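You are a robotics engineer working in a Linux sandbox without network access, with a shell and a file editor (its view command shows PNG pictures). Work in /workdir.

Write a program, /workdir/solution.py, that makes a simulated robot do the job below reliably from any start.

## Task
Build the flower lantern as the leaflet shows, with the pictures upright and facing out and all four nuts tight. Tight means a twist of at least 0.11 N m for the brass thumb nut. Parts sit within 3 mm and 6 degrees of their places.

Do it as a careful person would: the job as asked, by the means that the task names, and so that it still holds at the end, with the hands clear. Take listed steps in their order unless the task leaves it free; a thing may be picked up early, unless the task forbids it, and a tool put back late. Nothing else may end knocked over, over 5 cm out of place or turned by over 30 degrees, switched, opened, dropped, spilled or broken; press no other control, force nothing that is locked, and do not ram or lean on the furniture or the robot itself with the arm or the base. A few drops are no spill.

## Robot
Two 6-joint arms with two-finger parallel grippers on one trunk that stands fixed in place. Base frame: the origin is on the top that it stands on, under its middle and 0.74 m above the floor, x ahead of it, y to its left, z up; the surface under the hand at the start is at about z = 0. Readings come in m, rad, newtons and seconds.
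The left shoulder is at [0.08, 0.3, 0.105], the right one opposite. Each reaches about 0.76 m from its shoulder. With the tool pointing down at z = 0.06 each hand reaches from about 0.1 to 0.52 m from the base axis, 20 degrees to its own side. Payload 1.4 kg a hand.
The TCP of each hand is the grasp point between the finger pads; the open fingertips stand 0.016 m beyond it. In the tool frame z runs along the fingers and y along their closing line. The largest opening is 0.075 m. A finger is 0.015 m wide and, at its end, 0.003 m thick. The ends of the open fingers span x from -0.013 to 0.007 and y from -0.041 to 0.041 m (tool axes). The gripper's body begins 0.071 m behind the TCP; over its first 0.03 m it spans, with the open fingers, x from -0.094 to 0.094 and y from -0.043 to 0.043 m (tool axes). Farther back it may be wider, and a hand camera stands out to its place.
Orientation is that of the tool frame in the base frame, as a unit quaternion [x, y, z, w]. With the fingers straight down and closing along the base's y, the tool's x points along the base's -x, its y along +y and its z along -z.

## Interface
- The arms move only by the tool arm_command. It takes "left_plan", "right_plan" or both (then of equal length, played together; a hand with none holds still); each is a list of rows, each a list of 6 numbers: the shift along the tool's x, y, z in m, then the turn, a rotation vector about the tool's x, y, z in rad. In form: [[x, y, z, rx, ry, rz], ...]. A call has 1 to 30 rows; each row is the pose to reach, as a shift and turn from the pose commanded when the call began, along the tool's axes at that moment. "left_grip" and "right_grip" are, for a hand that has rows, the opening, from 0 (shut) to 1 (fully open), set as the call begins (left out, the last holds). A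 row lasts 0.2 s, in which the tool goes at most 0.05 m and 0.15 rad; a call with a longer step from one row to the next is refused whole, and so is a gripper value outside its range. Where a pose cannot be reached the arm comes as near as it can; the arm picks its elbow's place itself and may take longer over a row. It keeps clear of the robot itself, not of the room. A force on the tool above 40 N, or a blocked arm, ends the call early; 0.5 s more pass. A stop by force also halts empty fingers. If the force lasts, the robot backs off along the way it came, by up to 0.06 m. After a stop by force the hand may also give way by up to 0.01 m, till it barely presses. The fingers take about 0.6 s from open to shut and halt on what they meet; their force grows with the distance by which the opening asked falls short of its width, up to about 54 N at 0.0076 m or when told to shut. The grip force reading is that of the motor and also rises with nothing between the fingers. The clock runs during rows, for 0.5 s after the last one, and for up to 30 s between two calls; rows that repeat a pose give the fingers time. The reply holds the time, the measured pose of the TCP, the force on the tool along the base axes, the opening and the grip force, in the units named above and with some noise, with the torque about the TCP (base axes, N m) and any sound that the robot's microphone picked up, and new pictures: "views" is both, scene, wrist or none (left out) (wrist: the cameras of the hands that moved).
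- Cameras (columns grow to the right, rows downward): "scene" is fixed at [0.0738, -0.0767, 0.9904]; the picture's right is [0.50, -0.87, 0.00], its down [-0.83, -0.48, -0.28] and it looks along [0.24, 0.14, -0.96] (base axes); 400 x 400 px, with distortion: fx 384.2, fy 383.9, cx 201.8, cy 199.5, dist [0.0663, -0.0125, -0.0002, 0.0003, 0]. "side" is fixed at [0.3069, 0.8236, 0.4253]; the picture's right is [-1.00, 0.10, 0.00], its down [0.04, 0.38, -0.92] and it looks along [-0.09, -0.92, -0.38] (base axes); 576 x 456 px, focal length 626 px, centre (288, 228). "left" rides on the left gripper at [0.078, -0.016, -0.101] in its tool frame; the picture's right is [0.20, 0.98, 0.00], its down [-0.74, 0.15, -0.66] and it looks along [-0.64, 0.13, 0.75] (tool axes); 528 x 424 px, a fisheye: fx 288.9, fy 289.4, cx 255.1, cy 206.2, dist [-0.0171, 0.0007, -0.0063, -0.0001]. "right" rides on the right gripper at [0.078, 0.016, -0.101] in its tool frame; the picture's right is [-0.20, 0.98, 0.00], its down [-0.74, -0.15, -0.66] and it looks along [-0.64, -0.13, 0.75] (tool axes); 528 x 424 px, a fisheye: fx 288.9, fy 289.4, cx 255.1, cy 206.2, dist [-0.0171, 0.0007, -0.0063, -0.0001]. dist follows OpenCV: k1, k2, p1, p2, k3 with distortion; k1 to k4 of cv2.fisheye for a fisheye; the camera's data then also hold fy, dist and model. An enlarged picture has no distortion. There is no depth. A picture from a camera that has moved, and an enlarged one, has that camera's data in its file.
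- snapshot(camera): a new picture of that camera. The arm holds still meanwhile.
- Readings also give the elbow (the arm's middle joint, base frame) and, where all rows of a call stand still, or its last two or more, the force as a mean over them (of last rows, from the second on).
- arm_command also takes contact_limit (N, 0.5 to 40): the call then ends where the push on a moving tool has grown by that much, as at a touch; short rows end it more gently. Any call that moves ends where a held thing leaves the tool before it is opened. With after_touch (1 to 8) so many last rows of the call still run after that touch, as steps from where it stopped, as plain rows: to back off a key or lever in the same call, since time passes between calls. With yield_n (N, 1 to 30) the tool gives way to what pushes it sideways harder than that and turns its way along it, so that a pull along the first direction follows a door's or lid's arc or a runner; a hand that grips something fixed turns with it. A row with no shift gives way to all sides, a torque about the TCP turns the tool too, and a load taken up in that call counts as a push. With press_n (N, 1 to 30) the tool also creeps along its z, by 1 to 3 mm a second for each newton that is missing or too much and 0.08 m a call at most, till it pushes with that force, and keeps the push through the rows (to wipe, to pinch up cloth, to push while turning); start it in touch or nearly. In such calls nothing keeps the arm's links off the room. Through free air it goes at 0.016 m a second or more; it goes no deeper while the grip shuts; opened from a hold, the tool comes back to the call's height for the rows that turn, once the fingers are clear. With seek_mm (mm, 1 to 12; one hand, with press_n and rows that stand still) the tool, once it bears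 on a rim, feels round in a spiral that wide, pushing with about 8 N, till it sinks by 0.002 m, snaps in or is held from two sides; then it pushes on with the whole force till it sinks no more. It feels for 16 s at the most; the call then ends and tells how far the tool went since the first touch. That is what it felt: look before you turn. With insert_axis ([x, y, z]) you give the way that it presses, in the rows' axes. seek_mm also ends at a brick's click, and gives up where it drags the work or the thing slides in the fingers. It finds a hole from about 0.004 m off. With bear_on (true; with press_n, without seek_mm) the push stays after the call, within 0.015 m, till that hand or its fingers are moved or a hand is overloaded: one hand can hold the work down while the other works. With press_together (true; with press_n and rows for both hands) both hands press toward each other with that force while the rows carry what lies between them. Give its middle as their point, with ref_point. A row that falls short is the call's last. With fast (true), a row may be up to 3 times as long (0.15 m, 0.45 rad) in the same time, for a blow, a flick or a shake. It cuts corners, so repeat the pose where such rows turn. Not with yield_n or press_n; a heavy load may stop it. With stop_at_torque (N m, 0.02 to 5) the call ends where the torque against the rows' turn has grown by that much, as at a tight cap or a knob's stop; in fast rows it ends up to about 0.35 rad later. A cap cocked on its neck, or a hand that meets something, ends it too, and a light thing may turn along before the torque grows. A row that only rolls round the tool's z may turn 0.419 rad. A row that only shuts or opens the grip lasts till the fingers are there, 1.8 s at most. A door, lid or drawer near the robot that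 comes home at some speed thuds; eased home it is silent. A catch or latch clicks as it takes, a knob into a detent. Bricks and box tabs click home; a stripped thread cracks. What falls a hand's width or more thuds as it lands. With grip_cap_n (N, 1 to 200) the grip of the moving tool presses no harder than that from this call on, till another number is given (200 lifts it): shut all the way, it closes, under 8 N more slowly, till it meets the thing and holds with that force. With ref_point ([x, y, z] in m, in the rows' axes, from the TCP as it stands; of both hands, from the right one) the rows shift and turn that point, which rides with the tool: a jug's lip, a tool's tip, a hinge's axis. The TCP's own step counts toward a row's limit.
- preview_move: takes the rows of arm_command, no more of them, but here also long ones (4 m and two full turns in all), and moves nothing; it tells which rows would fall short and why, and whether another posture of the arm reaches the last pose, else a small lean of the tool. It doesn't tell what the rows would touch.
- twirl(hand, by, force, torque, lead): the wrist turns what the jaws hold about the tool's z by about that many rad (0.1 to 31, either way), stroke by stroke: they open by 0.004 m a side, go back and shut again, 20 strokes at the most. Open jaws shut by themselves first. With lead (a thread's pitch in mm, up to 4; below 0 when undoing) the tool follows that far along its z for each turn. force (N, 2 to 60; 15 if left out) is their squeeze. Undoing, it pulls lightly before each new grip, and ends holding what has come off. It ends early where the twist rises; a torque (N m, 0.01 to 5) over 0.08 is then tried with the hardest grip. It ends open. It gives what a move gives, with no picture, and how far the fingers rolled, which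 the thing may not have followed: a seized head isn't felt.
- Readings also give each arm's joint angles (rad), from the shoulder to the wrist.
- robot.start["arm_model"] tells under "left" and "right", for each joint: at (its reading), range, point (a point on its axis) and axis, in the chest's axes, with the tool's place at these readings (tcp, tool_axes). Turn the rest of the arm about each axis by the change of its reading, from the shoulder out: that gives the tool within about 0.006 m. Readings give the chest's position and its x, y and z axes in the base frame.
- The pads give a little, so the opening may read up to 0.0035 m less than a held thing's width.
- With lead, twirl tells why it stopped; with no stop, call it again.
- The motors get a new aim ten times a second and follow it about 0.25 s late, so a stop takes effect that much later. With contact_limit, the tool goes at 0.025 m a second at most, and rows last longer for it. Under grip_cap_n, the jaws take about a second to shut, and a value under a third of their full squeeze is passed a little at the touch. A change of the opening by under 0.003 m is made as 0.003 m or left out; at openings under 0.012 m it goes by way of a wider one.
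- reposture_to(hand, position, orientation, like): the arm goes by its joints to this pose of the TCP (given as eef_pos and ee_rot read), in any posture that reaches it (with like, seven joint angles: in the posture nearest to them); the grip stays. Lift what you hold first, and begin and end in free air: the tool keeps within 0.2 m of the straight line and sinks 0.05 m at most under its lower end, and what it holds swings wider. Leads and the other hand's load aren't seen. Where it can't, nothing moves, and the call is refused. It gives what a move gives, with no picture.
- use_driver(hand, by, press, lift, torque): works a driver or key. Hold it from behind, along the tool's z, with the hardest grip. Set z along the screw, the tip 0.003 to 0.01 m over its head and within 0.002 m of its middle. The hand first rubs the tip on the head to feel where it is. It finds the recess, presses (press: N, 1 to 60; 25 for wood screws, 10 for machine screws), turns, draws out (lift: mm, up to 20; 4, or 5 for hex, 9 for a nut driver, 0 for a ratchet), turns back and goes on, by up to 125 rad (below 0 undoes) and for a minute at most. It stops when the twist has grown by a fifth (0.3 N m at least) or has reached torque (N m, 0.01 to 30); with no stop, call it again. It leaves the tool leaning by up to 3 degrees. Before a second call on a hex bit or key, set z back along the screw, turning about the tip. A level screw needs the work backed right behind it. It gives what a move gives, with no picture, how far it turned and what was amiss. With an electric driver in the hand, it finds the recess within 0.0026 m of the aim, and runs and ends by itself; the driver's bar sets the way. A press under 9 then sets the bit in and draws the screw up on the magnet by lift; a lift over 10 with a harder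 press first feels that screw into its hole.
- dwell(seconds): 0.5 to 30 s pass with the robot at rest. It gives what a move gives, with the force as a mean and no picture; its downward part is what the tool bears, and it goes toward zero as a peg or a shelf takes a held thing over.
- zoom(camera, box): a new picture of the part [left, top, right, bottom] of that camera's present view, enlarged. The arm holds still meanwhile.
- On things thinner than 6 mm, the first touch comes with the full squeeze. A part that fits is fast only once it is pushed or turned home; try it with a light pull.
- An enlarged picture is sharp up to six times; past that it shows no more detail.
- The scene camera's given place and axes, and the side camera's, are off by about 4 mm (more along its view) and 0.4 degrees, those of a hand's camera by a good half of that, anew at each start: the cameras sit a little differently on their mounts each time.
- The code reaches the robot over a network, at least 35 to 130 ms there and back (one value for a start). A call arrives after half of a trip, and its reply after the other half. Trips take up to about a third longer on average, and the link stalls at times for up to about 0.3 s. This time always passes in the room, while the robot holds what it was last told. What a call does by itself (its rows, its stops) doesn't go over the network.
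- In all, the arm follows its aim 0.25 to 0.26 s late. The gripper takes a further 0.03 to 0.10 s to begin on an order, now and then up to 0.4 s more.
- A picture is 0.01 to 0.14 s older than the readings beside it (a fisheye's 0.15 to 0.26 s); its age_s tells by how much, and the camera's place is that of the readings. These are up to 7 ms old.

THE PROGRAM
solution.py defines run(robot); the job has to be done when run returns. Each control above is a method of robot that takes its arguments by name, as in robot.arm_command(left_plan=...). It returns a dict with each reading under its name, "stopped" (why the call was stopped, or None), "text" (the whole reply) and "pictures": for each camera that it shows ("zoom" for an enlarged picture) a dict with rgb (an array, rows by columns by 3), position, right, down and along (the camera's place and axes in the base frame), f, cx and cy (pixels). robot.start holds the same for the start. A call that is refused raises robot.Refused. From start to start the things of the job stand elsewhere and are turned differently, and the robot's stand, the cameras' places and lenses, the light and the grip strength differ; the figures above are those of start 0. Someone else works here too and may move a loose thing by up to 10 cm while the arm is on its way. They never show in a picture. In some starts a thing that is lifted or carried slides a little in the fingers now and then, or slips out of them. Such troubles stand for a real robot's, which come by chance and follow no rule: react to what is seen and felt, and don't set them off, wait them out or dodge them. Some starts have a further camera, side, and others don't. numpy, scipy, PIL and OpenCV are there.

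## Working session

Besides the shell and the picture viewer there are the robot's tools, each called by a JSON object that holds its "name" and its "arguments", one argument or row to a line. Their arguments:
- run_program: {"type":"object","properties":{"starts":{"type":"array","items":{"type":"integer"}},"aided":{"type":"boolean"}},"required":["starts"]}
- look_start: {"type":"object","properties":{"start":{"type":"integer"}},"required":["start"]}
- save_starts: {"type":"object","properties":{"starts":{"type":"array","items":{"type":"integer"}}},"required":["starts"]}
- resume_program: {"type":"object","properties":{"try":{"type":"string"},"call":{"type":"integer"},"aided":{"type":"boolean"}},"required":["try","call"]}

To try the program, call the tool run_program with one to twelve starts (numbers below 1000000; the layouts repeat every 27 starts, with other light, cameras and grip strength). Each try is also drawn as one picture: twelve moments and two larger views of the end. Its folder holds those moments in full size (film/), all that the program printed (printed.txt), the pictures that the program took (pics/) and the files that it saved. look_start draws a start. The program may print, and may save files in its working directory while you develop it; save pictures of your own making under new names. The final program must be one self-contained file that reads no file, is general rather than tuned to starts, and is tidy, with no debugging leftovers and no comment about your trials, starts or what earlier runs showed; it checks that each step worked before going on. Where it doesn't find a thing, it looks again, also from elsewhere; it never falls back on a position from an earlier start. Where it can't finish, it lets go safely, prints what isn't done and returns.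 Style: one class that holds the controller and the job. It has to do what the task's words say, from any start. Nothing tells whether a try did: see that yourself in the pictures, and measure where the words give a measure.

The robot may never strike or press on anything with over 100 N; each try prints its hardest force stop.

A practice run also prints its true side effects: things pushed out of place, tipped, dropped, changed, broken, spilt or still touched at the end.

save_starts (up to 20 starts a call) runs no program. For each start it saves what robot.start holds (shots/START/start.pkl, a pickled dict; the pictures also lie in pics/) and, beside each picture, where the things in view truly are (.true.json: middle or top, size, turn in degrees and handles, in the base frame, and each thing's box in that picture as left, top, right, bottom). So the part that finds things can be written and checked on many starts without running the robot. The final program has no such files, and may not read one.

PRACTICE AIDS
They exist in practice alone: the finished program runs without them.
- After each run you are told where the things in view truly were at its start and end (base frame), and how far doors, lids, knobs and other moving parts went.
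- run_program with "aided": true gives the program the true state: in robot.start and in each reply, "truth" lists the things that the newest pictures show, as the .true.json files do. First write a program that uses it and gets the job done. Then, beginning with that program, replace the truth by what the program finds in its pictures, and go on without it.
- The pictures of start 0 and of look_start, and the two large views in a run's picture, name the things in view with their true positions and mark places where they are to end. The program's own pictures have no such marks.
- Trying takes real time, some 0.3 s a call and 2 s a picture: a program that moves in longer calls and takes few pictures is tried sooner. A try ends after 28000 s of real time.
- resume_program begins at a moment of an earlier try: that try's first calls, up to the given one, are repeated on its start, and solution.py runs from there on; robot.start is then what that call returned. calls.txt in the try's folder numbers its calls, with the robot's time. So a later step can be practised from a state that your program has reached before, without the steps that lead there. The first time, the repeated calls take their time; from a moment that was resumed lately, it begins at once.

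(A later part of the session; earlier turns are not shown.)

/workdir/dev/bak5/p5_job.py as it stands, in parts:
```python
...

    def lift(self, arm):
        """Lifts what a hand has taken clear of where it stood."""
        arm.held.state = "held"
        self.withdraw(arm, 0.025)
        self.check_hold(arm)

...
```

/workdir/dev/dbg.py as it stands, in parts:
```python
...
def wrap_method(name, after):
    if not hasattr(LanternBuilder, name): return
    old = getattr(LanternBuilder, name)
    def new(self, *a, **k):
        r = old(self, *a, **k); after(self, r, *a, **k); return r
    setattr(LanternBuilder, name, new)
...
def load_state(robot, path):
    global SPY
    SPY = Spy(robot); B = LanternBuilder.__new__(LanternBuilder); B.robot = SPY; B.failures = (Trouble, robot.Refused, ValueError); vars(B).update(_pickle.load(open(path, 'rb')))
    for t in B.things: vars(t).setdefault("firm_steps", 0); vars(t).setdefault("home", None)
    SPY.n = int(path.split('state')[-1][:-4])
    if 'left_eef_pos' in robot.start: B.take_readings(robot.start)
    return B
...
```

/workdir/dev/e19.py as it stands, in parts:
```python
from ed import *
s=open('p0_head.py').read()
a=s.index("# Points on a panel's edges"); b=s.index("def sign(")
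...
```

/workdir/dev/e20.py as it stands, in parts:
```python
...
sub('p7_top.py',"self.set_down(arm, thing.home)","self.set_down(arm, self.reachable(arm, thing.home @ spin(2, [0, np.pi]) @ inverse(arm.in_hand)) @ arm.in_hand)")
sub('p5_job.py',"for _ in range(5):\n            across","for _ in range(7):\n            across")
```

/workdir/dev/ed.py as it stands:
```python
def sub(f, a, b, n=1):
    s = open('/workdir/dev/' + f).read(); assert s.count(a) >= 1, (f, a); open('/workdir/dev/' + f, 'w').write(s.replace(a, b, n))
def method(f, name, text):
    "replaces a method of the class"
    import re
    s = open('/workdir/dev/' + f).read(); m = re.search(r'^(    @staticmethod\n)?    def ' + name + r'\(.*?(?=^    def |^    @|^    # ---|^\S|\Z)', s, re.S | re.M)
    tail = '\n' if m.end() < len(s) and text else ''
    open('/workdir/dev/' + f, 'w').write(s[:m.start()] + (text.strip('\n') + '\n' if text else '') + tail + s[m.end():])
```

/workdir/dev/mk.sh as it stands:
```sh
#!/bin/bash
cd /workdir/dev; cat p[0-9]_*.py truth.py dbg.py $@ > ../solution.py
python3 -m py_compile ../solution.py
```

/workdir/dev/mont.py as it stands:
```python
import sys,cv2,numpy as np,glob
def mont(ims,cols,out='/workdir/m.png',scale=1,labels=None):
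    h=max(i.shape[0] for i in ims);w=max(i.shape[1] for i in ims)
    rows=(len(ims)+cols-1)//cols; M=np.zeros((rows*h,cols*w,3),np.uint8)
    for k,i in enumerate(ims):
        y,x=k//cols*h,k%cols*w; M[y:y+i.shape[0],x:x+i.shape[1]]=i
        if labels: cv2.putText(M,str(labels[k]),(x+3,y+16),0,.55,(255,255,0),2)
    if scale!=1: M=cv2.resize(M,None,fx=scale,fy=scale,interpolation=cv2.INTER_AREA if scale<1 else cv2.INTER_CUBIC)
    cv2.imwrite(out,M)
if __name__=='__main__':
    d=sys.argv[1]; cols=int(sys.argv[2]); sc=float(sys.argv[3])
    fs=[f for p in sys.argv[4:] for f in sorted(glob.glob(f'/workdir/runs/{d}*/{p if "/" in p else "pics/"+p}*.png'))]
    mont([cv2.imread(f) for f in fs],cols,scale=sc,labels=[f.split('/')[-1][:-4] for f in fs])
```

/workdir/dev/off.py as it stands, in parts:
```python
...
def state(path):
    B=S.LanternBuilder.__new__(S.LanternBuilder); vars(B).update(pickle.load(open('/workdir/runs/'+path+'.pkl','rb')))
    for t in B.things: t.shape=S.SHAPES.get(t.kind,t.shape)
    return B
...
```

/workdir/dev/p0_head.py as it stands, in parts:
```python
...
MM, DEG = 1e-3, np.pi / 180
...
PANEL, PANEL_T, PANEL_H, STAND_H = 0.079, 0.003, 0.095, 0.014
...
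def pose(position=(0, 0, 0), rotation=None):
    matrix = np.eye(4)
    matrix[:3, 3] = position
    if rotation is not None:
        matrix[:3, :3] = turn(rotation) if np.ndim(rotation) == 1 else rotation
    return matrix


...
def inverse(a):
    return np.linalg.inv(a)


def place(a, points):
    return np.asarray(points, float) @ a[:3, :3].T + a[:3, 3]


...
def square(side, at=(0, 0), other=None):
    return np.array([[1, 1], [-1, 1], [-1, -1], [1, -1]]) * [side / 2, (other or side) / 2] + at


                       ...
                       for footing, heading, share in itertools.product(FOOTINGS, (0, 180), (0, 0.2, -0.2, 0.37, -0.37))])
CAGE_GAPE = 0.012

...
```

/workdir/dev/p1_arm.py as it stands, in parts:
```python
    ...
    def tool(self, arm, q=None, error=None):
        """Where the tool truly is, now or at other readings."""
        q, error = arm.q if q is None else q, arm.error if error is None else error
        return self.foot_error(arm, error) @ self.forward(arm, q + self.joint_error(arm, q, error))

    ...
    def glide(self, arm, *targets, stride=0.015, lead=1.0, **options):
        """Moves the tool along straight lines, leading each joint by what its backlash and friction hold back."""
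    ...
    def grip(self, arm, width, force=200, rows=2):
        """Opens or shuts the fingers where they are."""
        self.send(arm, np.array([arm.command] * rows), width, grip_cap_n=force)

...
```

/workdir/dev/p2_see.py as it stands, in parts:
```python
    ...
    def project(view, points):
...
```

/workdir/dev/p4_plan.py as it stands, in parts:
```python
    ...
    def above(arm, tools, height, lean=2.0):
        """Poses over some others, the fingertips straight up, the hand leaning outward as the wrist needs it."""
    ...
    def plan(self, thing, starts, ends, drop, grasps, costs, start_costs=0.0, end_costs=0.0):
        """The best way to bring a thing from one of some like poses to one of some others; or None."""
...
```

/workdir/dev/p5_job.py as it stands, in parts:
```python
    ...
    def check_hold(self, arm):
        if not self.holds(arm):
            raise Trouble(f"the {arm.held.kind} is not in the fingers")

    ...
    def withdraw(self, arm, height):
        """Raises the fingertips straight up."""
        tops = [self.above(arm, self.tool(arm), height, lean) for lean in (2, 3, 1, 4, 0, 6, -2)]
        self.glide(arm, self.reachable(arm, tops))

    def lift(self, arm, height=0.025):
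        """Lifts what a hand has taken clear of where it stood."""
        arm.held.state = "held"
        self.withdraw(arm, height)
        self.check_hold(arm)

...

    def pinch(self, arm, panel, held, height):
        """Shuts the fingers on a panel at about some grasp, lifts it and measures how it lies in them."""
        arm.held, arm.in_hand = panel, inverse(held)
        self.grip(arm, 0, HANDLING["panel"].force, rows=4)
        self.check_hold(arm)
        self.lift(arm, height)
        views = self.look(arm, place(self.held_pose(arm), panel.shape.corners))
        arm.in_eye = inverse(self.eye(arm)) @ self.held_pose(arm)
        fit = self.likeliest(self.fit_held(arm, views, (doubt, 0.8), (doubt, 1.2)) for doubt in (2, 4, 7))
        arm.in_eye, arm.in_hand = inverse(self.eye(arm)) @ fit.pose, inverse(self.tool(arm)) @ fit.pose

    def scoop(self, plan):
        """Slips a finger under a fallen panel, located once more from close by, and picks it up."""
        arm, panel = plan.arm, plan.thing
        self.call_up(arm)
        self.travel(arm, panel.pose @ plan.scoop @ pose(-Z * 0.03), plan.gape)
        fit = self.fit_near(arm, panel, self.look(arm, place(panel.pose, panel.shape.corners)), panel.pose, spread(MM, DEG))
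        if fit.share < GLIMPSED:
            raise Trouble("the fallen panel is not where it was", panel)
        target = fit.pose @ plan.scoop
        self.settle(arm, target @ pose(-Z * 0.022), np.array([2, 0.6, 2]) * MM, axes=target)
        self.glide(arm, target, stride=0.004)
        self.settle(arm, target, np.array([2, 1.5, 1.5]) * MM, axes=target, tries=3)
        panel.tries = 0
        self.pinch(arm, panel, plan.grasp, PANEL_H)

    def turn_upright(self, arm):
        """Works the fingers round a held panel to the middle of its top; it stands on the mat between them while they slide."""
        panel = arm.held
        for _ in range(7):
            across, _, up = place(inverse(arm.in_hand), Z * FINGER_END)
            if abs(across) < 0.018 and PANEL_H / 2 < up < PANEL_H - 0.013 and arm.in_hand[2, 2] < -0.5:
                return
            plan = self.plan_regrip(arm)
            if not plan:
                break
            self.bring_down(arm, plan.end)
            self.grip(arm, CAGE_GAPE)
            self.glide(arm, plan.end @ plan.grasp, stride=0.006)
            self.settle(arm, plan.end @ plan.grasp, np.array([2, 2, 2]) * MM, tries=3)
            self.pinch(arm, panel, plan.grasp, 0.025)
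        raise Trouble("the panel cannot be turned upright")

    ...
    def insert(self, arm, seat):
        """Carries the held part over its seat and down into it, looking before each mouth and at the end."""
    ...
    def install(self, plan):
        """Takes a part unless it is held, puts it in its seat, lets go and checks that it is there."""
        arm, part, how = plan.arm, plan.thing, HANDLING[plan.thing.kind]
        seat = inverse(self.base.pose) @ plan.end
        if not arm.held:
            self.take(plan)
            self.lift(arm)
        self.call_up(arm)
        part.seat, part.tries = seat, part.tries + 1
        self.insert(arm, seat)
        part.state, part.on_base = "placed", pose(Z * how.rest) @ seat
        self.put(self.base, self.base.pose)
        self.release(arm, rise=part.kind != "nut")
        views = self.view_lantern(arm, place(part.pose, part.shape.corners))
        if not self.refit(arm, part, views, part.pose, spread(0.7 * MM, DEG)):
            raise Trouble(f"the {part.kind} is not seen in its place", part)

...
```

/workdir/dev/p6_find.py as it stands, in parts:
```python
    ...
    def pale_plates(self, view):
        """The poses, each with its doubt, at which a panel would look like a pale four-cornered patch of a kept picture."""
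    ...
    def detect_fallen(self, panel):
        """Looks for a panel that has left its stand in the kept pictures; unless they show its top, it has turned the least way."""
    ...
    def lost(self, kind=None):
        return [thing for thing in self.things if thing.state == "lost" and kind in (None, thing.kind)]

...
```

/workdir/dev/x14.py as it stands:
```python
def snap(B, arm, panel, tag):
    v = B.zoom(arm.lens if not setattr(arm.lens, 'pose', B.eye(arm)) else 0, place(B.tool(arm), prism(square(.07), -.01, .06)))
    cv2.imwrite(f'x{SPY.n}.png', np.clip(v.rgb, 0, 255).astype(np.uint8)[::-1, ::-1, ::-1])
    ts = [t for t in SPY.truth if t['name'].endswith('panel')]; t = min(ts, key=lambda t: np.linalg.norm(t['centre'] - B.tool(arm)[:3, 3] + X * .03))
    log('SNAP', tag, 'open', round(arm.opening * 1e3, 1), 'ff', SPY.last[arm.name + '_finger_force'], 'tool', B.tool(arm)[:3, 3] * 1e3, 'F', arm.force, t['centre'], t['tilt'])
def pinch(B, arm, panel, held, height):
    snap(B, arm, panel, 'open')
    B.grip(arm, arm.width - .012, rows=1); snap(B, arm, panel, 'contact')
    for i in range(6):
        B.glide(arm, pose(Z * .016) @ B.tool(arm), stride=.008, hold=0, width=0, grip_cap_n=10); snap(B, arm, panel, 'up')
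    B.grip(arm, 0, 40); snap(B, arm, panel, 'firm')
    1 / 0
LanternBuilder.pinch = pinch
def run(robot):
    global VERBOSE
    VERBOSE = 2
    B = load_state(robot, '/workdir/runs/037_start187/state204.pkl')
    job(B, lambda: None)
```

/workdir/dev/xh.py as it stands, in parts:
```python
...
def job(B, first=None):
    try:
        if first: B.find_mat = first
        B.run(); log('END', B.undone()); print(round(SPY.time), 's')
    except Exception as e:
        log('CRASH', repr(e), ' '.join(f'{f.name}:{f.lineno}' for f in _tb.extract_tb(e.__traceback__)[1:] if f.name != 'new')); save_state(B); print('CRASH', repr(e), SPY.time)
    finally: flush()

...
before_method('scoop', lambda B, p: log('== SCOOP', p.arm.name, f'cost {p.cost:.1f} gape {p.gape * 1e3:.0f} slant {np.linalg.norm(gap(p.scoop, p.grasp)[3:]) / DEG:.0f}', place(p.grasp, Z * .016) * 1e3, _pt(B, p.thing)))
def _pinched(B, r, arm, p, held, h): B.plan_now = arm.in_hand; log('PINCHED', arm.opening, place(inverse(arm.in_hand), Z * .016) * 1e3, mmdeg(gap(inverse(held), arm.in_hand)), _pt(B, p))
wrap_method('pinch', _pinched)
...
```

{"name": "resume_program", "arguments": {
  "try": "037_start187",
  "call": 204,
  "aided": true
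}}

```text
start 187: the program ran to its end; ended at 525 s after 206 calls; force stops 0; side effects: none; picture: runs/040_start187/film.png
truly, at the start (base frame, m): lantern base middle [0.261, 0.105, 0.077], turned 24.0 degrees; battery candle middle [0.431, 0.046, 0.04], turned -110.0 degrees; grooved corner post middle [0.219, 0.225, 0.06], turned -90.0 degrees; grooved corner post middle [0.283, 0.225, 0.06], turned -90.0 degrees; grooved corner post middle [0.347, 0.225, 0.06], turned -90.0 degrees; grooved corner post middle [0.411, 0.225, 0.06], turned -90.0 degrees; flower panel middle [0.222, 0.325, 0.056], turned -90.0 degrees; flower panel middle [0.286, 0.325, 0.056], turned -90.0 degrees; flower panel middle [0.35, 0.325, 0.056], turned -90.0 degrees; flower panel middle [0.414, 0.325, 0.056], turned -90.0 degrees; lantern top frame middle [0.375, -0.06, 0.022], turned -90.0 degrees; lantern roof middle [0.141, -0.068, 0.025], turned 40.0 degrees; brass thumb nut middle [0.445, -0.144, 0.016], turned -14.0 degrees; brass thumb nut middle [0.447, 0.155, 0.016], turned -16.0 degrees; brass thumb nut middle [0.211, -0.01, 0.016], turned 90.0 degrees; brass thumb nut middle [0.178, -0.144, 0.016], turned -110.0 degrees
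truly, at the end (base frame, m): lantern base middle [0.293, 0.116, 0.077], turned -24.0 degrees; battery candle middle [0.293, 0.117, 0.056], turned -134.0 degrees; grooved corner post middle [0.233, 0.094, 0.076], turned 157.0 degrees; grooved corner post middle [0.316, 0.056, 0.076], turned 156.0 degrees; grooved corner post middle [0.271, 0.176, 0.076], turned 156.0 degrees; grooved corner post middle [0.353, 0.139, 0.076], turned 156.0 degrees; flower panel middle [0.179, 0.315, 0.016], turned -90.0 degrees; flower panel middle [0.253, 0.136, 0.079], turned -115.0 degrees; flower panel middle [0.335, 0.098, 0.079], turned 66.0 degrees; flower panel middle [0.312, 0.157, 0.079], turned 156.0 degrees; lantern top frame middle [0.375, -0.06, 0.022], turned -90.0 degrees; lantern roof middle [0.14, -0.068, 0.025], turned 39.0 degrees; brass thumb nut middle [0.445, -0.144, 0.016], turned -14.0 degrees; brass thumb nut middle [0.447, 0.155, 0.016], turned -16.0 degrees; brass thumb nut middle [0.211, -0.01, 0.016], turned 90.0 degrees; brass thumb nut middle [0.178, -0.144, 0.016], turned -110.0 degrees
Trying again: a pose is out of reach
Trying again: a pose is out of reach
Trying again: the fallen panel is not where it was
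CRASH ZeroDivisionError('division by zero') 524.5
```

```bash
cd /workdir/runs/040_start187; grep -E "SCOOP|SNAP|CRASH|TROUBLE" log.txt | cut -c1-220; python3 - <<'E'
import cv2,glob,numpy as np
ims=[cv2.resize(cv2.imread(f),(380,380)) for f in sorted(glob.glob('x*.png'))]; ims+=[ims[0]*0]*(10-len(ims))
cv2.imwrite('/workdir/m.png',np.vstack([np.hstack(ims[:5]),np.hstack(ims[5:10])]))
E
```

```text
[217 286s 34r] == SCOOP left cost 4.7 gape 37 slant 60 [ 29.23   0.    12.  ] fallen [ 189.  313.   19.] up [-0.93  0.04 -0.36] n [-0.36  0.    0.93] T[-2.6 -3.9 -0.1] tilt 110.8/111
[223 296s 45r] SNAP open open 36.9 ff 0.0 tool [ 220.22  282.98   40.28] F [-0.2 -0.2  0.6] [0.192, 0.317, 0.019] 111
[225 298s 48r] SNAP contact open 25.0 ff 1.0 tool [ 220.26  282.39   39.15] F [ 0.1 -0.5  0.6] [0.192, 0.317, 0.019] 110
[227 299s 51r] SNAP up open 11.0 ff 0.1 tool [ 220.04  282.48   55.76] F [-0.4 -1.2  0.2] [0.184, 0.317, 0.017] 108
[229 300s 56r] SNAP up open 0.0 ff 23.7 tool [ 219.72  282.5    71.2 ] F [-0.9 -0.1 -2. ] [0.184, 0.317, 0.017] 108
[231 302s 58r] SNAP up open 0.0 ff 24.2 tool [ 219.    282.44   86.92] F [-0.5  0.4 -0.5] [0.184, 0.317, 0.017] 108
[233 303s 59r] SNAP up open 0.0 ff 23.8 tool [ 218.74  282.49  103.73] F [ 0.6 -0.1  0.3] [0.184, 0.317, 0.017] 108
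[235 304s 61r] SNAP up open 0.0 ff 24.0 tool [ 218.08  282.47  119.65] F [-0.8 -0.2 -1.1] [0.184, 0.317, 0.017] 108
[235 304s 61r] TROUBLE a pose is out of reach advance:2082 scoop:1629 pinch:2363 glide:600
[237 308s 64r] == SCOOP left cost 4.7 gape 37 slant 60 [ 29.23   0.    12.  ] fallen [ 189.  313.   19.] up [-0.93  0.04 -0.36] n [-0.36  0.    0.93] T[ 5.4 -3.9  1.9] tilt 110.8/108
[245 320s 76r] SNAP open open 37.1 ff 0.0 tool [ 218.09  280.83   38.42] F [-0.2  1.   0.3] [0.184, 0.317, 0.017] 108
[247 321s 81r] SNAP contact open 25.0 ff 0.2 tool [ 217.86  280.91   37.86] F [ 2.   0.4  0.2] [0.184, 0.317, 0.017] 108
[249 322s 85r] SNAP up open 0.4 ff 0.2 tool [ 217.57  281.5    54.12] F [ 3.1 -1.1  0.5] [0.181, 0.317, 0.016] 107
[251 324s 87r] SNAP up open 0.4 ff 0.1 tool [ 217.14  281.77   69.53] F [-0.8  0.2 -1. ] [0.181, 0.317, 0.016] 107
[253 325s 89r] SNAP up open 0.4 ff 0.0 tool [ 216.78  281.8    84.54] F [-0.9 -0.9 -1.3] [0.181, 0.317, 0.016] 107
[255 327s 91r] SNAP up open 0.4 ff 0.1 tool [ 216.79  281.74  100.14] F [ 1.2  0.7 -1.4] [0.181, 0.317, 0.016] 107
[257 328s 93r] SNAP up open 0.4 ff 0.1 tool [ 216.67  281.83  115.34] F [-1.2 -0.9  0.1] [0.181, 0.317, 0.016] 107
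[257 328s 93r] TROUBLE a pose is out of reach advance:2082 scoop:1629 pinch:2363 glide:600
[292 370s 192r] == SCOOP left cost 4.7 gape 37 slant 60 [ 29.23   0.    12.  ] fallen [ 189.  313.   19.] up [-0.93  0.04 -0.36] n [-0.36  0.    0.93] T[ 8.4 -3.9  2.9] tilt 110.8/107
[295 377s 200r] TROUBLE the fallen panel is not where it was advance:2082 scoop:1623
[388 504s 491r] == SCOOP left cost 6.3 gape 37 slant 60 [-29.23   0.    12.  ] fallen [ 178.  313.   16.] up [-0.95  0.08 -0.29] n [-0.29 -0.01  0.96] T[-2.8 -3.7  0.2] tilt 107.0/107
[394 514s 501r] SNAP open open 36.4 ff 0.1 tool [ 213.48  339.8    36.09] F [ 0.3 -0.4  1.2] [0.181, 0.317, 0.016] 107
[396 515s 506r] SNAP contact open 24.8 ff 3.7 tool [ 216.97  340.24   37.23] F [ 2.  -0.8  3.2] [0.185, 0.317, 0.017] 108
[398 517s 512r] SNAP up open 9.2 ff 0.0 tool [ 216.52  340.17   52.98] F [-1.4 -0.5 -1. ] [0.179, 0.315, 0.016] 107
[400 518s 515r] SNAP up open 0.0 ff 45.4 tool [ 216.2   339.84   68.81] F [ 0.1  1.4  0.2] [0.179, 0.315, 0.016] 107
[402 519s 517r] SNAP up open 0.0 ff 45.8 tool [ 215.9   339.84   84.11] F [ 0.6 -0.5 -0.2] [0.179, 0.315, 0.016] 107
[404 521s 519r] SNAP up open 0.0 ff 45.7 tool [ 215.42  339.73  100.01] F [-1.5  0.3  0.1] [0.179, 0.315, 0.016] 107
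[406 522s 520r] SNAP up open 0.0 ff 45.5 tool [ 215.09  339.86  115.72] F [-0.1 -1.6 -1.1] [0.179, 0.315, 0.016] 107
[408 523s 522r] SNAP up open 0.0 ff 45.6 tool [ 214.63  339.62  131.09] F [-0.5  0.5 -1.7] [0.179, 0.315, 0.016] 107
[410 524s 523r] SNAP firm open 0.0 ff 45.0 tool [ 214.67  339.63  131.03] F [-0.2  0.  -0.1] [0.179, 0.315, 0.016] 107
[410 524s 523r] CRASH ZeroDivisionError('division by zero') run:2161 build:2142 advance:2082 scoop:1629 pinch:2365
```

```bash
cd /workdir/dev; python3 - <<'E'
s=open('x14.py').read()
a=s.index("    B.grip(arm, arm.width - .012"); b=s.index("LanternBuilder.pinch")
s=s[:a]+'''    t = B.tool(arm)
    try:
        B.grip(arm, arm.width - .015, 12, rows=1); snap(B, arm, panel, 'contact')
        for h in (3, 6, 10, 15, 22, 30, 45, 60):
            B.glide(arm, pose(Z * h * MM) @ t, stride=.004, hold=0, width=0, grip_cap_n=12); snap(B, arm, panel, 'up')
            if arm.opening < .0015: break
    finally: 1 / 0
'''+s[b:]
s=s.replace("    job(B, lambda","    B.failures = (KeyError,)\n    job(B, lambda")
open('x14.py','w').write(s)
E
./mk.sh xh.py x14.py
```

```text
(no output)
```

{"name": "resume_program", "arguments": {
  "try": "037_start187",
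  "call": 204,
  "aided": true
}}

```text
start 187: the program ran to its end; ended at 308 s after 35 calls; force stops 0; side effects: lantern panel1 is still touched; picture: runs/041_start187/film.png
truly, at the start (base frame, m): lantern base middle [0.261, 0.105, 0.077], turned 24.0 degrees; battery candle middle [0.431, 0.046, 0.04], turned -110.0 degrees; grooved corner post middle [0.219, 0.225, 0.06], turned -90.0 degrees; grooved corner post middle [0.283, 0.225, 0.06], turned -90.0 degrees; grooved corner post middle [0.347, 0.225, 0.06], turned -90.0 degrees; grooved corner post middle [0.411, 0.225, 0.06], turned -90.0 degrees; flower panel middle [0.222, 0.325, 0.056], turned -90.0 degrees; flower panel middle [0.286, 0.325, 0.056], turned -90.0 degrees; flower panel middle [0.35, 0.325, 0.056], turned -90.0 degrees; flower panel middle [0.414, 0.325, 0.056], turned -90.0 degrees; lantern top frame middle [0.375, -0.06, 0.022], turned -90.0 degrees; lantern roof middle [0.141, -0.068, 0.025], turned 40.0 degrees; brass thumb nut middle [0.445, -0.144, 0.016], turned -14.0 degrees; brass thumb nut middle [0.447, 0.155, 0.016], turned -16.0 degrees; brass thumb nut middle [0.211, -0.01, 0.016], turned 90.0 degrees; brass thumb nut middle [0.178, -0.144, 0.016], turned -110.0 degrees
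truly, at the end (base frame, m): lantern base middle [0.261, 0.105, 0.077], turned 23.0 degrees; battery candle middle [0.261, 0.105, 0.056], turned -87.0 degrees; grooved corner post middle [0.237, 0.046, 0.076], turned -156.0 degrees; grooved corner post middle [0.321, 0.082, 0.076], turned -156.0 degrees; grooved corner post middle [0.202, 0.129, 0.076], turned -157.0 degrees; grooved corner post middle [0.285, 0.164, 0.076], turned -156.0 degrees; flower panel middle [0.193, 0.315, 0.051], turned -90.0 degrees; flower panel middle [0.287, 0.325, 0.056], turned -90.0 degrees; flower panel middle [0.351, 0.325, 0.056], turned -90.0 degrees; flower panel middle [0.415, 0.325, 0.056], turned -90.0 degrees; lantern top frame middle [0.375, -0.06, 0.022], turned -90.0 degrees; lantern roof middle [0.14, -0.068, 0.025], turned 39.0 degrees; brass thumb nut middle [0.445, -0.144, 0.016], turned -14.0 degrees; brass thumb nut middle [0.447, 0.155, 0.016], turned -16.0 degrees; brass thumb nut middle [0.211, -0.01, 0.016], turned 90.0 degrees; brass thumb nut middle [0.178, -0.144, 0.016], turned -110.0 degrees
CRASH ZeroDivisionError('division by zero') 307.6
```

```bash
cd /workdir/runs/041_start187; grep -E "SCOOP|SNAP|CRASH|TROUBLE" log.txt | cut -c1-220; python3 - <<'E'
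import cv2,glob,numpy as np
ims=[cv2.resize(cv2.imread(f),(380,380)) for f in sorted(glob.glob('x*.png'))]; ims+=[ims[0]*0]*(10-len(ims))
cv2.imwrite('/workdir/m.png',np.vstack([np.hstack(ims[:5]),np.hstack(ims[5:10])]))
E
```

```text
[214 279s 24r] == SCOOP left cost 4.7 gape 37 slant 60 [ 29.23   0.    12.  ] fallen [ 189.  313.   19.] up [-0.93  0.04 -0.35] n [-0.35  0.    0.94] T[-2.7 -3.8  0. ] tilt 110.8/111
[221 292s 36r] SNAP open open 36.9 ff 0.1 tool [ 219.82  283.05   39.5 ] F [-0.3 -0.3 -0.4] [0.192, 0.317, 0.019] 111
[223 294s 39r] SNAP contact open 24.8 ff 10.1 tool [ 218.46  282.51   40.12] F [ 0.3  0.2  2.8] [0.19, 0.317, 0.019] 112
[225 296s 42r] SNAP up open 21.1 ff 17.0 tool [ 215.51  282.07   45.72] F [ 2.  -0.9  3. ] [0.186, 0.316, 0.022] 116
[227 297s 45r] SNAP up open 19.8 ff 10.0 tool [ 215.23  282.02   47.09] F [-1.1  0.   2.1] [0.186, 0.316, 0.023] 117
[229 298s 49r] SNAP up open 18.0 ff 10.6 tool [ 215.3   282.09   50.98] F [-0.6 -0.3  1. ] [0.186, 0.316, 0.025] 119
[231 300s 54r] SNAP up open 15.7 ff 7.6 tool [ 213.9   281.98   56.4 ] F [-1.  -0.5  1.3] [0.185, 0.316, 0.027] 123
[233 302s 57r] SNAP up open 12.6 ff 11.2 tool [ 213.3   281.98   63.59] F [ 0.1  0.   0.8] [0.185, 0.316, 0.031] 128
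[235 304s 61r] SNAP up open 9.7 ff 13.4 tool [ 213.98  282.     72.38] F [-1.   0.3  2.5] [0.188, 0.316, 0.035] 135
[237 306s 64r] SNAP up open 4.9 ff 12.8 tool [ 206.33  281.57   89.27] F [-0.8 -0.2  2.4] [0.188, 0.315, 0.043] 153
[239 308s 71r] SNAP up open 4.5 ff 10.7 tool [ 210.3   281.91   99.82] F [-1.8  0.2 -2.4] [0.193, 0.315, 0.051] 155
[239 308s 71r] CRASH ZeroDivisionError('division by zero') run:2161 build:2142 advance:2082 scoop:1629 pinch:2367
```

View /workdir/m.png

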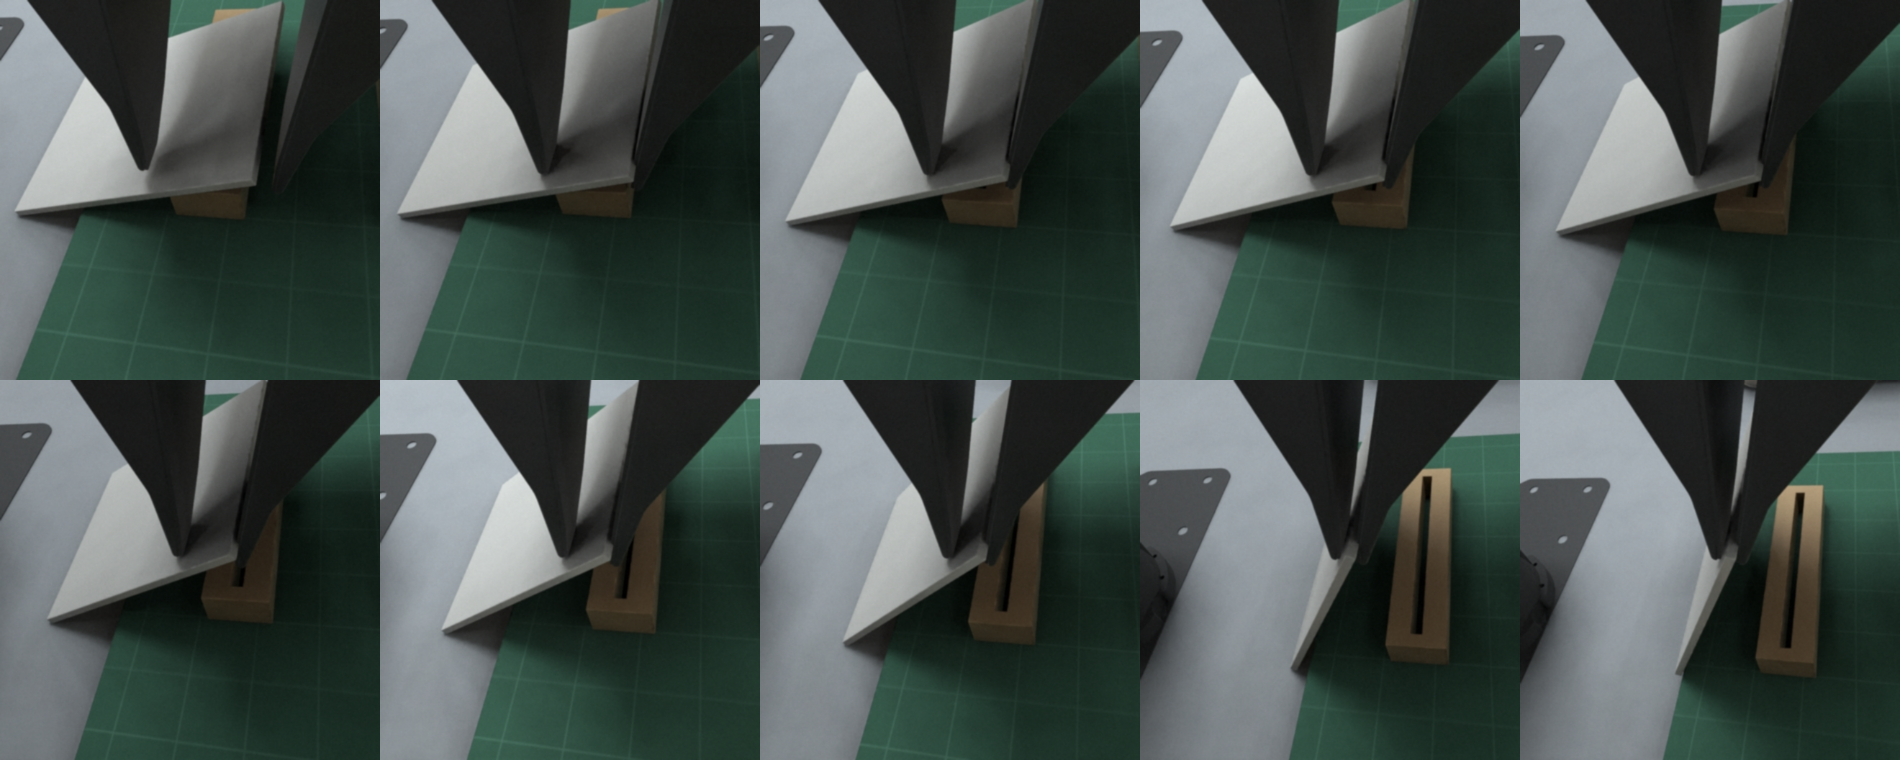

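```bash
cd /workdir/dev; python3 - <<'E'
from ed import *
sub('p5_job.py','''        panel.tries = 0
        self.pinch(arm, panel, plan.grasp, PANEL_H)
''','''        self.grip(arm, 0, SCOOP_FORCE, rows=1)
        self.glide(arm, self.above(arm, self.tool(arm), PANEL_H - 0.025), stride=0.002)
        panel.tries = 0
        self.pinch(arm, panel, plan.grasp)
''')
sub('p5_job.py','def pinch(self, arm, panel, held, height):','def pinch(self, arm, panel, held):')
sub('p5_job.py','self.lift(arm, height)','self.lift(arm)')
sub('p5_job.py','self.pinch(arm, panel, plan.grasp, 0.025)','self.pinch(arm, panel, plan.grasp)')
sub('p5_job.py','def lift(self, arm, height=0.025):','def lift(self, arm):')
sub('p5_job.py','''        self.withdraw(arm, height)
        self.check_hold(arm)''','''        self.withdraw(arm, 0.025)
        self.check_hold(arm)''')
sub('p5_job.py','''        arm.held, arm.in_hand = panel, inverse(held)
''','''        arm.held, arm.in_hand, panel.state = panel, inverse(held), "held"
''')
sub('p0_head.py','CAGE_GAPE = 0.012','CAGE_GAPE, SCOOP_FORCE = 0.012, 12')
sub('xh.py','def _pinched(B, r, arm, p, held, h)','def _pinched(B, r, arm, p, held)')
E
cat > x13.py <<'E'
def _stop(B, r, p):
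    if p.thing.kind == 'panel': 1 / 0
def run(robot):
    global VERBOSE
    VERBOSE = 2
    B = load_state(robot, '/workdir/runs/037_start187/state204.pkl')
    wrap_method('install', _stop); wrap_method('make_safe', lambda *a: 1 / 0)
    job(B, lambda: None)
E
./mk.sh xh.py x13.py
```

```text
(no output)
```

{"name": "resume_program", "arguments": {
  "try": "037_start187",
  "call": 204,
  "aided": true
}}

```text
start 187: the program ran to its end; ended at 379 s after 64 calls; force stops 0; side effects: none; picture: runs/042_start187/film.png
truly, at the start (base frame, m): lantern base middle [0.261, 0.105, 0.077], turned 24.0 degrees; battery candle middle [0.431, 0.046, 0.04], turned -110.0 degrees; grooved corner post middle [0.219, 0.225, 0.06], turned -90.0 degrees; grooved corner post middle [0.283, 0.225, 0.06], turned -90.0 degrees; grooved corner post middle [0.347, 0.225, 0.06], turned -90.0 degrees; grooved corner post middle [0.411, 0.225, 0.06], turned -90.0 degrees; flower panel middle [0.222, 0.325, 0.056], turned -90.0 degrees; flower panel middle [0.286, 0.325, 0.056], turned -90.0 degrees; flower panel middle [0.35, 0.325, 0.056], turned -90.0 degrees; flower panel middle [0.414, 0.325, 0.056], turned -90.0 degrees; lantern top frame middle [0.375, -0.06, 0.022], turned -90.0 degrees; lantern roof middle [0.141, -0.068, 0.025], turned 40.0 degrees; brass thumb nut middle [0.445, -0.144, 0.016], turned -14.0 degrees; brass thumb nut middle [0.447, 0.155, 0.016], turned -16.0 degrees; brass thumb nut middle [0.211, -0.01, 0.016], turned 90.0 degrees; brass thumb nut middle [0.178, -0.144, 0.016], turned -110.0 degrees
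truly, at the end (base frame, m): lantern base middle [0.261, 0.105, 0.077], turned 23.0 degrees; battery candle middle [0.261, 0.105, 0.056], turned -87.0 degrees; grooved corner post middle [0.237, 0.045, 0.076], turned -157.0 degrees; grooved corner post middle [0.32, 0.082, 0.076], turned -156.0 degrees; grooved corner post middle [0.202, 0.129, 0.076], turned -158.0 degrees; grooved corner post middle [0.285, 0.164, 0.076], turned -156.0 degrees; flower panel middle [0.192, 0.317, 0.019], turned -92.0 degrees; flower panel middle [0.219, 0.086, 0.079], turned -67.0 degrees; flower panel middle [0.351, 0.325, 0.056], turned -90.0 degrees; flower panel middle [0.415, 0.325, 0.056], turned -90.0 degrees; lantern top frame middle [0.375, -0.06, 0.022], turned -90.0 degrees; lantern roof middle [0.14, -0.068, 0.025], turned 39.0 degrees; brass thumb nut middle [0.445, -0.144, 0.016], turned -14.0 degrees; brass thumb nut middle [0.447, 0.155, 0.016], turned -16.0 degrees; brass thumb nut middle [0.211, -0.01, 0.016], turned 90.0 degrees; brass thumb nut middle [0.178, -0.144, 0.016], turned -110.0 degrees
CRASH ZeroDivisionError('division by zero') 378.8
```

```bash
cd /workdir/runs/042_start187; grep -E "==|PINCH|CRASH|TROUBLE|HELD|settled|STOP|TEXT|fit panel held|SEATED" log.txt | cut -c1-240; ls dbg | tr '\n' ' '
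```

```text
[235 333s 103r] == INSTALL panel left at [ 280.01  321.07    8.98] lean 20 cost 1.6
[248 357s 141r]    fit panel held [-0.14  0.28 -0.84]mm [-0.21 -0.13  0.01]deg share 0.95 196
[248 357s 141r]    fit panel held [-0.01  0.11 -1.39]mm [-0.07 -0.06  0.  ]deg share 0.95 196
[248 357s 141r]    HELD [ 0.59 -0.02  0.68]mm [-0.04 -0.24  0.  ]deg T[-3.6 -3.7  0.7] tilt 0.2/0
[251 360s 147r]    fit panel held [-0.05  0.09 -0.81]mm [-0.31 -0.17  0.01]deg share 0.94 160
[251 360s 147r]    fit panel held [-0.19  0.38 -1.4 ]mm [ 0.04  0.01  0.01]deg share 0.94 160
[251 360s 147r]    HELD [ 0.38 -0.02  0.71]mm [-0.03 -0.35  0.  ]deg T[-3.5 -3.2  0.8] tilt 0.3/1
[264 375s 171r]    fit panel held [-0.02 -0.2  -0.34]mm [-0.13 -0.06  0.01]deg share 0.71 28
[264 375s 171r]    fit panel held [ 0.97 -2.31 -4.7 ]mm [-1.24 -0.53 -0.  ]deg share 0.86 28
[264 375s 171r]    fit panel held [ 0.23 -0.56 -1.35]mm [-0.26 -0.11 -0.  ]deg share 0.92 26
[264 375s 171r]    fit panel held [ 0.1  -0.28  1.82]mm [ 1.41  0.59  0.01]deg share 0.81 26
[264 375s 171r]    fit panel held [-1.29  3.07  5.32]mm [ 1.82  0.77  0.01]deg share 0.87 30
[264 375s 171r]    fit panel held [-1.32  3.13  9.05]mm [ 1.95  0.82  0.01]deg share 0.95 22
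[264 375s 171r]    fit panel held [ 0.12 -0.29 -0.72]mm [-0.16 -0.07 -0.  ]deg share 0.67 8
[264 375s 171r]    HELD [-0.02 -0.11  0.35]mm [-0.01 -0.13 -0.01]deg T[-3.3 -4.2  0.9] tilt 0.3/0
[268 379s 178r]    SEATED panel [-0.06  0.    0.18]mm [ 0.01 -0.31 -0.32]deg
[268 379s 178r] CRASH ZeroDivisionError('division by zero') run:2163 build:2144 advance:2100 _stop:2357
0237.jpg 0238.jpg 0243.jpg 0244.jpg 0247.jpg 0248.jpg 0250.jpg 0251.jpg 0263.jpg 0264.jpg 0267.jpg 0268.jpg 
```

```bash
cd /workdir/runs/042_start187; head -50 log.txt | cut -c1-200; cat > /workdir/dev/t53.py <<'E'
from off import *
for f in sys.argv[1:]:
    B=state(f); B.robot=None
    for v in B.views: v.rgb=v.rgb.astype(np.float32)
    p=B.lost('panel')[0]; old=B.fit
    def fit(t,views,at,prior):
        r=old(t,views,at,prior); print('   ',(place(at,Z*.0475)*1e3).round(),at[:3,1],'->',(place(r.pose,Z*.0475)*1e3).round(),r.pose[:3,1],round(r.share,2),r.count); return r
    B.fit=fit
    print(f,len(B.views)); pl=[(i,m,at) for i,v in enumerate(B.views) for m,at,_ in B.pale_plates(v)]
    for i,m,at in sorted(pl,key=lambda e:e[1])[:25]: print(i,round(m,4),(place(at,Z*.0475)*1e3).round(),at[:3,1],at[:3,2])
    B.detect_fallen(p); print(p.state)
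E
cd /workdir/dev; ls ../runs/042_start187/views*; python3 t53.py 042_start187/views211
```

```text
[208 272s 8r]    grid left [-1.21 -0.63  0.35]mm [ 0.17 -0.6   0.01]deg 1.0 sd [ 0.17  0.21  0.19]
[208 272s 8r] explored left 1
[211 277s 14r]    grid left [ 0.44  0.18 -0.66]mm [ 0.02  0.11  0.17]deg 0.99 sd [ 0.26  0.33  0.26]
[211 277s 14r] explored left 2
[211 277s 16r] FALLEN? lost [ 217.  319.   83.] up [-0.06 -0.    1.  ] n [ 1.   -0.    0.06] T[ 24.7   1.7  63.9] tilt 3.3/111
[214 282s 22r]    grid left [-1.4   0.32 -0.83]mm [-0.19 -0.58 -0.12]deg 0.99 sd [ 0.43  0.33  0.52]
[214 282s 23r] explored left 3
[214 282s 24r] FALLEN? lost [ 217.  319.   83.] up [-0.06 -0.    1.  ] n [ 1.   -0.    0.06] T[ 24.7   1.7  63.9] tilt 3.3/111
[217 290s 32r]    grid left [ 0.34 -0.39 -0.51]mm [-0.12  0.16 -0.04]deg 1.0 sd [ 0.16  0.14  0.13]
[217 290s 33r] explored left 4
[217 290s 34r]    fit panel lost [-1.46  1.59  2.88]mm [-0.37  0.07  0.57]deg share 0.41 231
[217 290s 35r]    fit panel lost [-0.36 -0.03  0.04]mm [-0.06  0.48 -0.07]deg share 0.43 230
[217 290s 35r] FALLEN? lost [ 217.  319.   83.] up [-0.06 -0.    1.  ] n [ 1.   -0.    0.06] T[ 24.7   1.7  63.9] tilt 3.3/111
[220 297s 42r]    grid left [-1.22  0.57 -0.48]mm [-0.14 -0.51  0.09]deg 0.99 sd [ 0.37  0.27  0.39]
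[220 297s 43r] explored left 5
[220 297s 45r] FALLEN? lost [ 217.  319.   83.] up [-0.06 -0.    1.  ] n [ 1.   -0.    0.06] T[ 24.7   1.7  63.9] tilt 3.3/111
[223 303s 52r]    grid left [-0.03 -0.56 -0.54]mm [ 0.12  0.14  0.03]deg 0.99 sd [ 0.43  0.3   0.4 ]
[223 303s 52r] explored left 6
[223 303s 55r] FALLEN? lost [ 217.  319.   83.] up [-0.06 -0.    1.  ] n [ 1.   -0.    0.06] T[ 24.7   1.7  63.9] tilt 3.3/111
[226 310s 62r]    grid left [ 0.46 -0.28  0.49]mm [ 0.09  0.    0.1 ]deg 1.0 sd [ 0.34  0.45  0.26]
[226 310s 62r] explored left 7
[226 310s 65r] FALLEN? lost [ 217.  319.   83.] up [-0.06 -0.    1.  ] n [ 1.   -0.    0.06] T[ 24.7   1.7  63.9] tilt 3.3/111
[229 317s 72r]    grid left [-0.1  -0.25 -0.27]mm [-0.03 -0.03 -0.05]deg 0.99 sd [ 0.25  0.3   0.22]
[229 317s 72r] explored left 8
[229 317s 77r] FALLEN? lost [ 217.  319.   83.] up [-0.06 -0.    1.  ] n [ 1.   -0.    0.06] T[ 24.7   1.7  63.9] tilt 3.3/111
[232 325s 84r]    grid left [-0.04 -0.13 -0.1 ]mm [-0.    0.    0.01]deg 0.99 sd [ 0.3   0.27  0.3 ]
[232 325s 84r] explored left 9
[232 325s 89r] FALLEN? lost [ 217.  319.   83.] up [-0.06 -0.    1.  ] n [ 1.   -0.    0.06] T[ 24.7   1.7  63.9] tilt 3.3/111
[235 333s 97r]    grid left [-0.01 -0.22  0.26]mm [ 0.04  0.08  0.13]deg 0.99 sd [ 0.37  0.29  0.41]
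[235 333s 98r] explored left 10
[235 333s 103r] FALLEN? lost [ 217.  319.   83.] up [-0.06 -0.    1.  ] n [ 1.   -0.    0.06] T[ 24.7   1.7  63.9] tilt 3.3/111
[235 333s 103r] SURVEYED lost: ['panel']
[235 333s 103r] STATE saved {'arm_command': 45, 'zoom': 14} cpu 44
[235 333s 103r] == INSTALL panel left at [ 280.01  321.07    8.98] lean 20 cost 1.6
[238 342s 111r]    grid left [ 0.37 -0.03  0.17]mm [ 0.05 -0.12 -0.03]deg 1.0 sd [ 0.17  0.17  0.19]
[238 342s 111r]    fit panel loose [ 1.93  0.44  0.1 ]mm [ 0.02 -0.01 -0.02]deg share 0.45 434
[238 342s 112r]    fit panel loose [ 11.9    0.42   0.06]mm [ 0.03 -0.01 -0.01]deg share 0.43 434
[238 342s 112r]    fit panel loose [-0.18  0.2   0.11]mm [-0.02  0.03 -0.01]deg share 0.9 434
[238 342s 112r]    fit panel loose [ 14.11   0.24   0.08]mm [-0.   -0.01 -0.07]deg share 0.4 434
[238 342s 112r]    fit panel loose [-2.04  0.43  0.28]mm [ 0.05 -0.05  0.03]deg share 0.51 434
[238 342s 112r]    fit panel loose [-0.15  0.41 -0.02]mm [-0.   -0.01  0.  ]deg share 0.44 370
[238 342s 112r] RELOCATED True panel[ 280  321    9]t0 T[-3.6 -3.7  0.5] tilt 3.1/5
[244 350s 125r]    grid left [-0.16 -0.   -0.1 ]mm [ 0.07 -0.12  0.02]deg 1.0 sd [ 0.15  0.12  0.14]
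[244 350s 125r]    fit panel loose [-0.1   0.22 -0.24]mm [-0.08  0.07  0.12]deg share 0.88 150
[244 350s 125r] TOOK panel opening 0.0022 [-0.6  -0.1   0.32]mm [ 0.02 -0.09 -0.14]deg
[244 350s 125r]    GRIPPED T[-2.8 -3.5 -0.6] tilt 0.1/0
[248 357s 141r]    grid left [ 0.22  0.2   0.34]mm [ 0.09  0.06  0.06]deg 1.0 sd [ 0.45  0.54  0.31]
[248 357s 141r]    fit base loose [-0.13 -0.12  0.04]mm [ 0.02  0.03 -0.08]deg share 0.73 327
[248 357s 141r]    fit panel held [-0.14  0.28 -0.84]mm [-0.21 -0.13  0.01]deg share 0.95 196
[248 357s 141r]    fit panel held [-0.01  0.11 -1.39]mm [-0.07 -0.06  0.  ]deg share 0.95 196
../runs/042_start187/views211.pkl
../runs/042_start187/views214.pkl
../runs/042_start187/views217.pkl
../runs/042_start187/views220.pkl
../runs/042_start187/views223.pkl
../runs/042_start187/views226.pkl
../runs/042_start187/views229.pkl
../runs/042_start187/views232.pkl
../runs/042_start187/views235.pkl
042_start187/views211 2
0 0.0044 [184. 312.  33.] [-0.54 -0.52  0.66] [-0.33  0.85  0.41]
    [184. 312.  33.] [-0.54 -0.52  0.66] -> [188. 311.  29.] [-0.51 -0.49  0.71] 0.28 298
    [188. 311.  29.] [-0.51 -0.49  0.71] -> [188. 311.  29.] [-0.49 -0.5   0.72] 0.29 298
lost
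```

```bash
cd /workdir/dev; python3 t53.py 042_start187/views235 | head -60; python3 - <<'E'
from off import *
B=state('042_start187/views235')
ims=[]
for v in B.views:
    v.rgb=v.rgb.astype(np.float32)
    im=np.clip(v.rgb,0,255).astype(np.uint8)[...,::-1].copy()
    for m,at,_ in B.pale_plates(v):
        px=B.project(v,place(at,np.insert(square(PANEL, (0, PANEL_H / 2), PANEL_H), 1, 0, axis=1)))
        cv2.polylines(im,[px.astype(np.int32)],True,(0,0,255),1)
    ims.append(cv2.resize(im[::-1,::-1],(380,380)))
cv2.imwrite('/workdir/m.png',np.vstack([np.hstack(ims[:5]),np.hstack(ims[5:10])]))
E
```

```text
042_start187/views235 10
3 0.002 [295. 304.  33.] [-0.99 -0.02  0.14] [-0.01  1.    0.06]
8 0.0022 [516. -71.  61.] [-0.7   0.31  0.64] [-0.66  0.07 -0.75]
7 0.0027 [285. 321.  58.] [-1.    0.02 -0.08] [ 0.08 -0.01 -1.  ]
8 0.0027 [474. -50.  78.] [-0.84 -0.28  0.47] [-0.27  0.96  0.08]
8 0.0031 [532. -81.  54.] [-0.69  0.33  0.65] [-0.66  0.07 -0.74]
8 0.0038 [519. -73.  59.] [-0.65  0.33  0.69] [-0.7   0.11 -0.71]
8 0.0043 [518. -72.  57.] [-0.85  0.53 -0.04] [-0.1  -0.23 -0.97]
0 0.0044 [184. 312.  33.] [-0.54 -0.52  0.66] [-0.33  0.85  0.41]
3 0.0045 [286. 316.  49.] [-1.    0.02  0.04] [-0.04 -0.05 -1.  ]
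8 0.0052 [531. -80.  52.] [-0.84  0.54  0.01] [-0.16 -0.22 -0.96]
8 0.0056 [515. -70.  59.] [-0.82  0.57  0.01] [-0.16 -0.21 -0.96]
3 0.0061 [286. 318.  58.] [-1.    0.03  0.02] [-0.03 -0.09 -1.  ]
7 0.0078 [317. 317.  32.] [-0.91 -0.1   0.41] [-0.07  0.99  0.08]
    [295. 304.  33.] [-0.99 -0.02  0.14] -> [286. 315.  53.] [-0.98 -0.11  0.19] 0.29 844
    [286. 315.  53.] [-0.98 -0.11  0.19] -> [286. 315.  53.] [-0.97 -0.12  0.19] 0.3 879
    [184. 312.  33.] [-0.54 -0.52  0.66] -> [184. 311.  34.] [-0.47 -0.55  0.69] 0.25 928
    [184. 311.  34.] [-0.47 -0.55  0.69] -> [183. 312.  35.] [-0.47 -0.55  0.69] 0.26 923
    [317. 317.  32.] [-0.91 -0.1   0.41] -> [299. 318.  46.] [-0.89 -0.11  0.44] 0.33 738
    [299. 318.  46.] [-0.89 -0.11  0.44] -> [299. 319.  46.] [-0.89 -0.1   0.44] 0.33 728
lost
```

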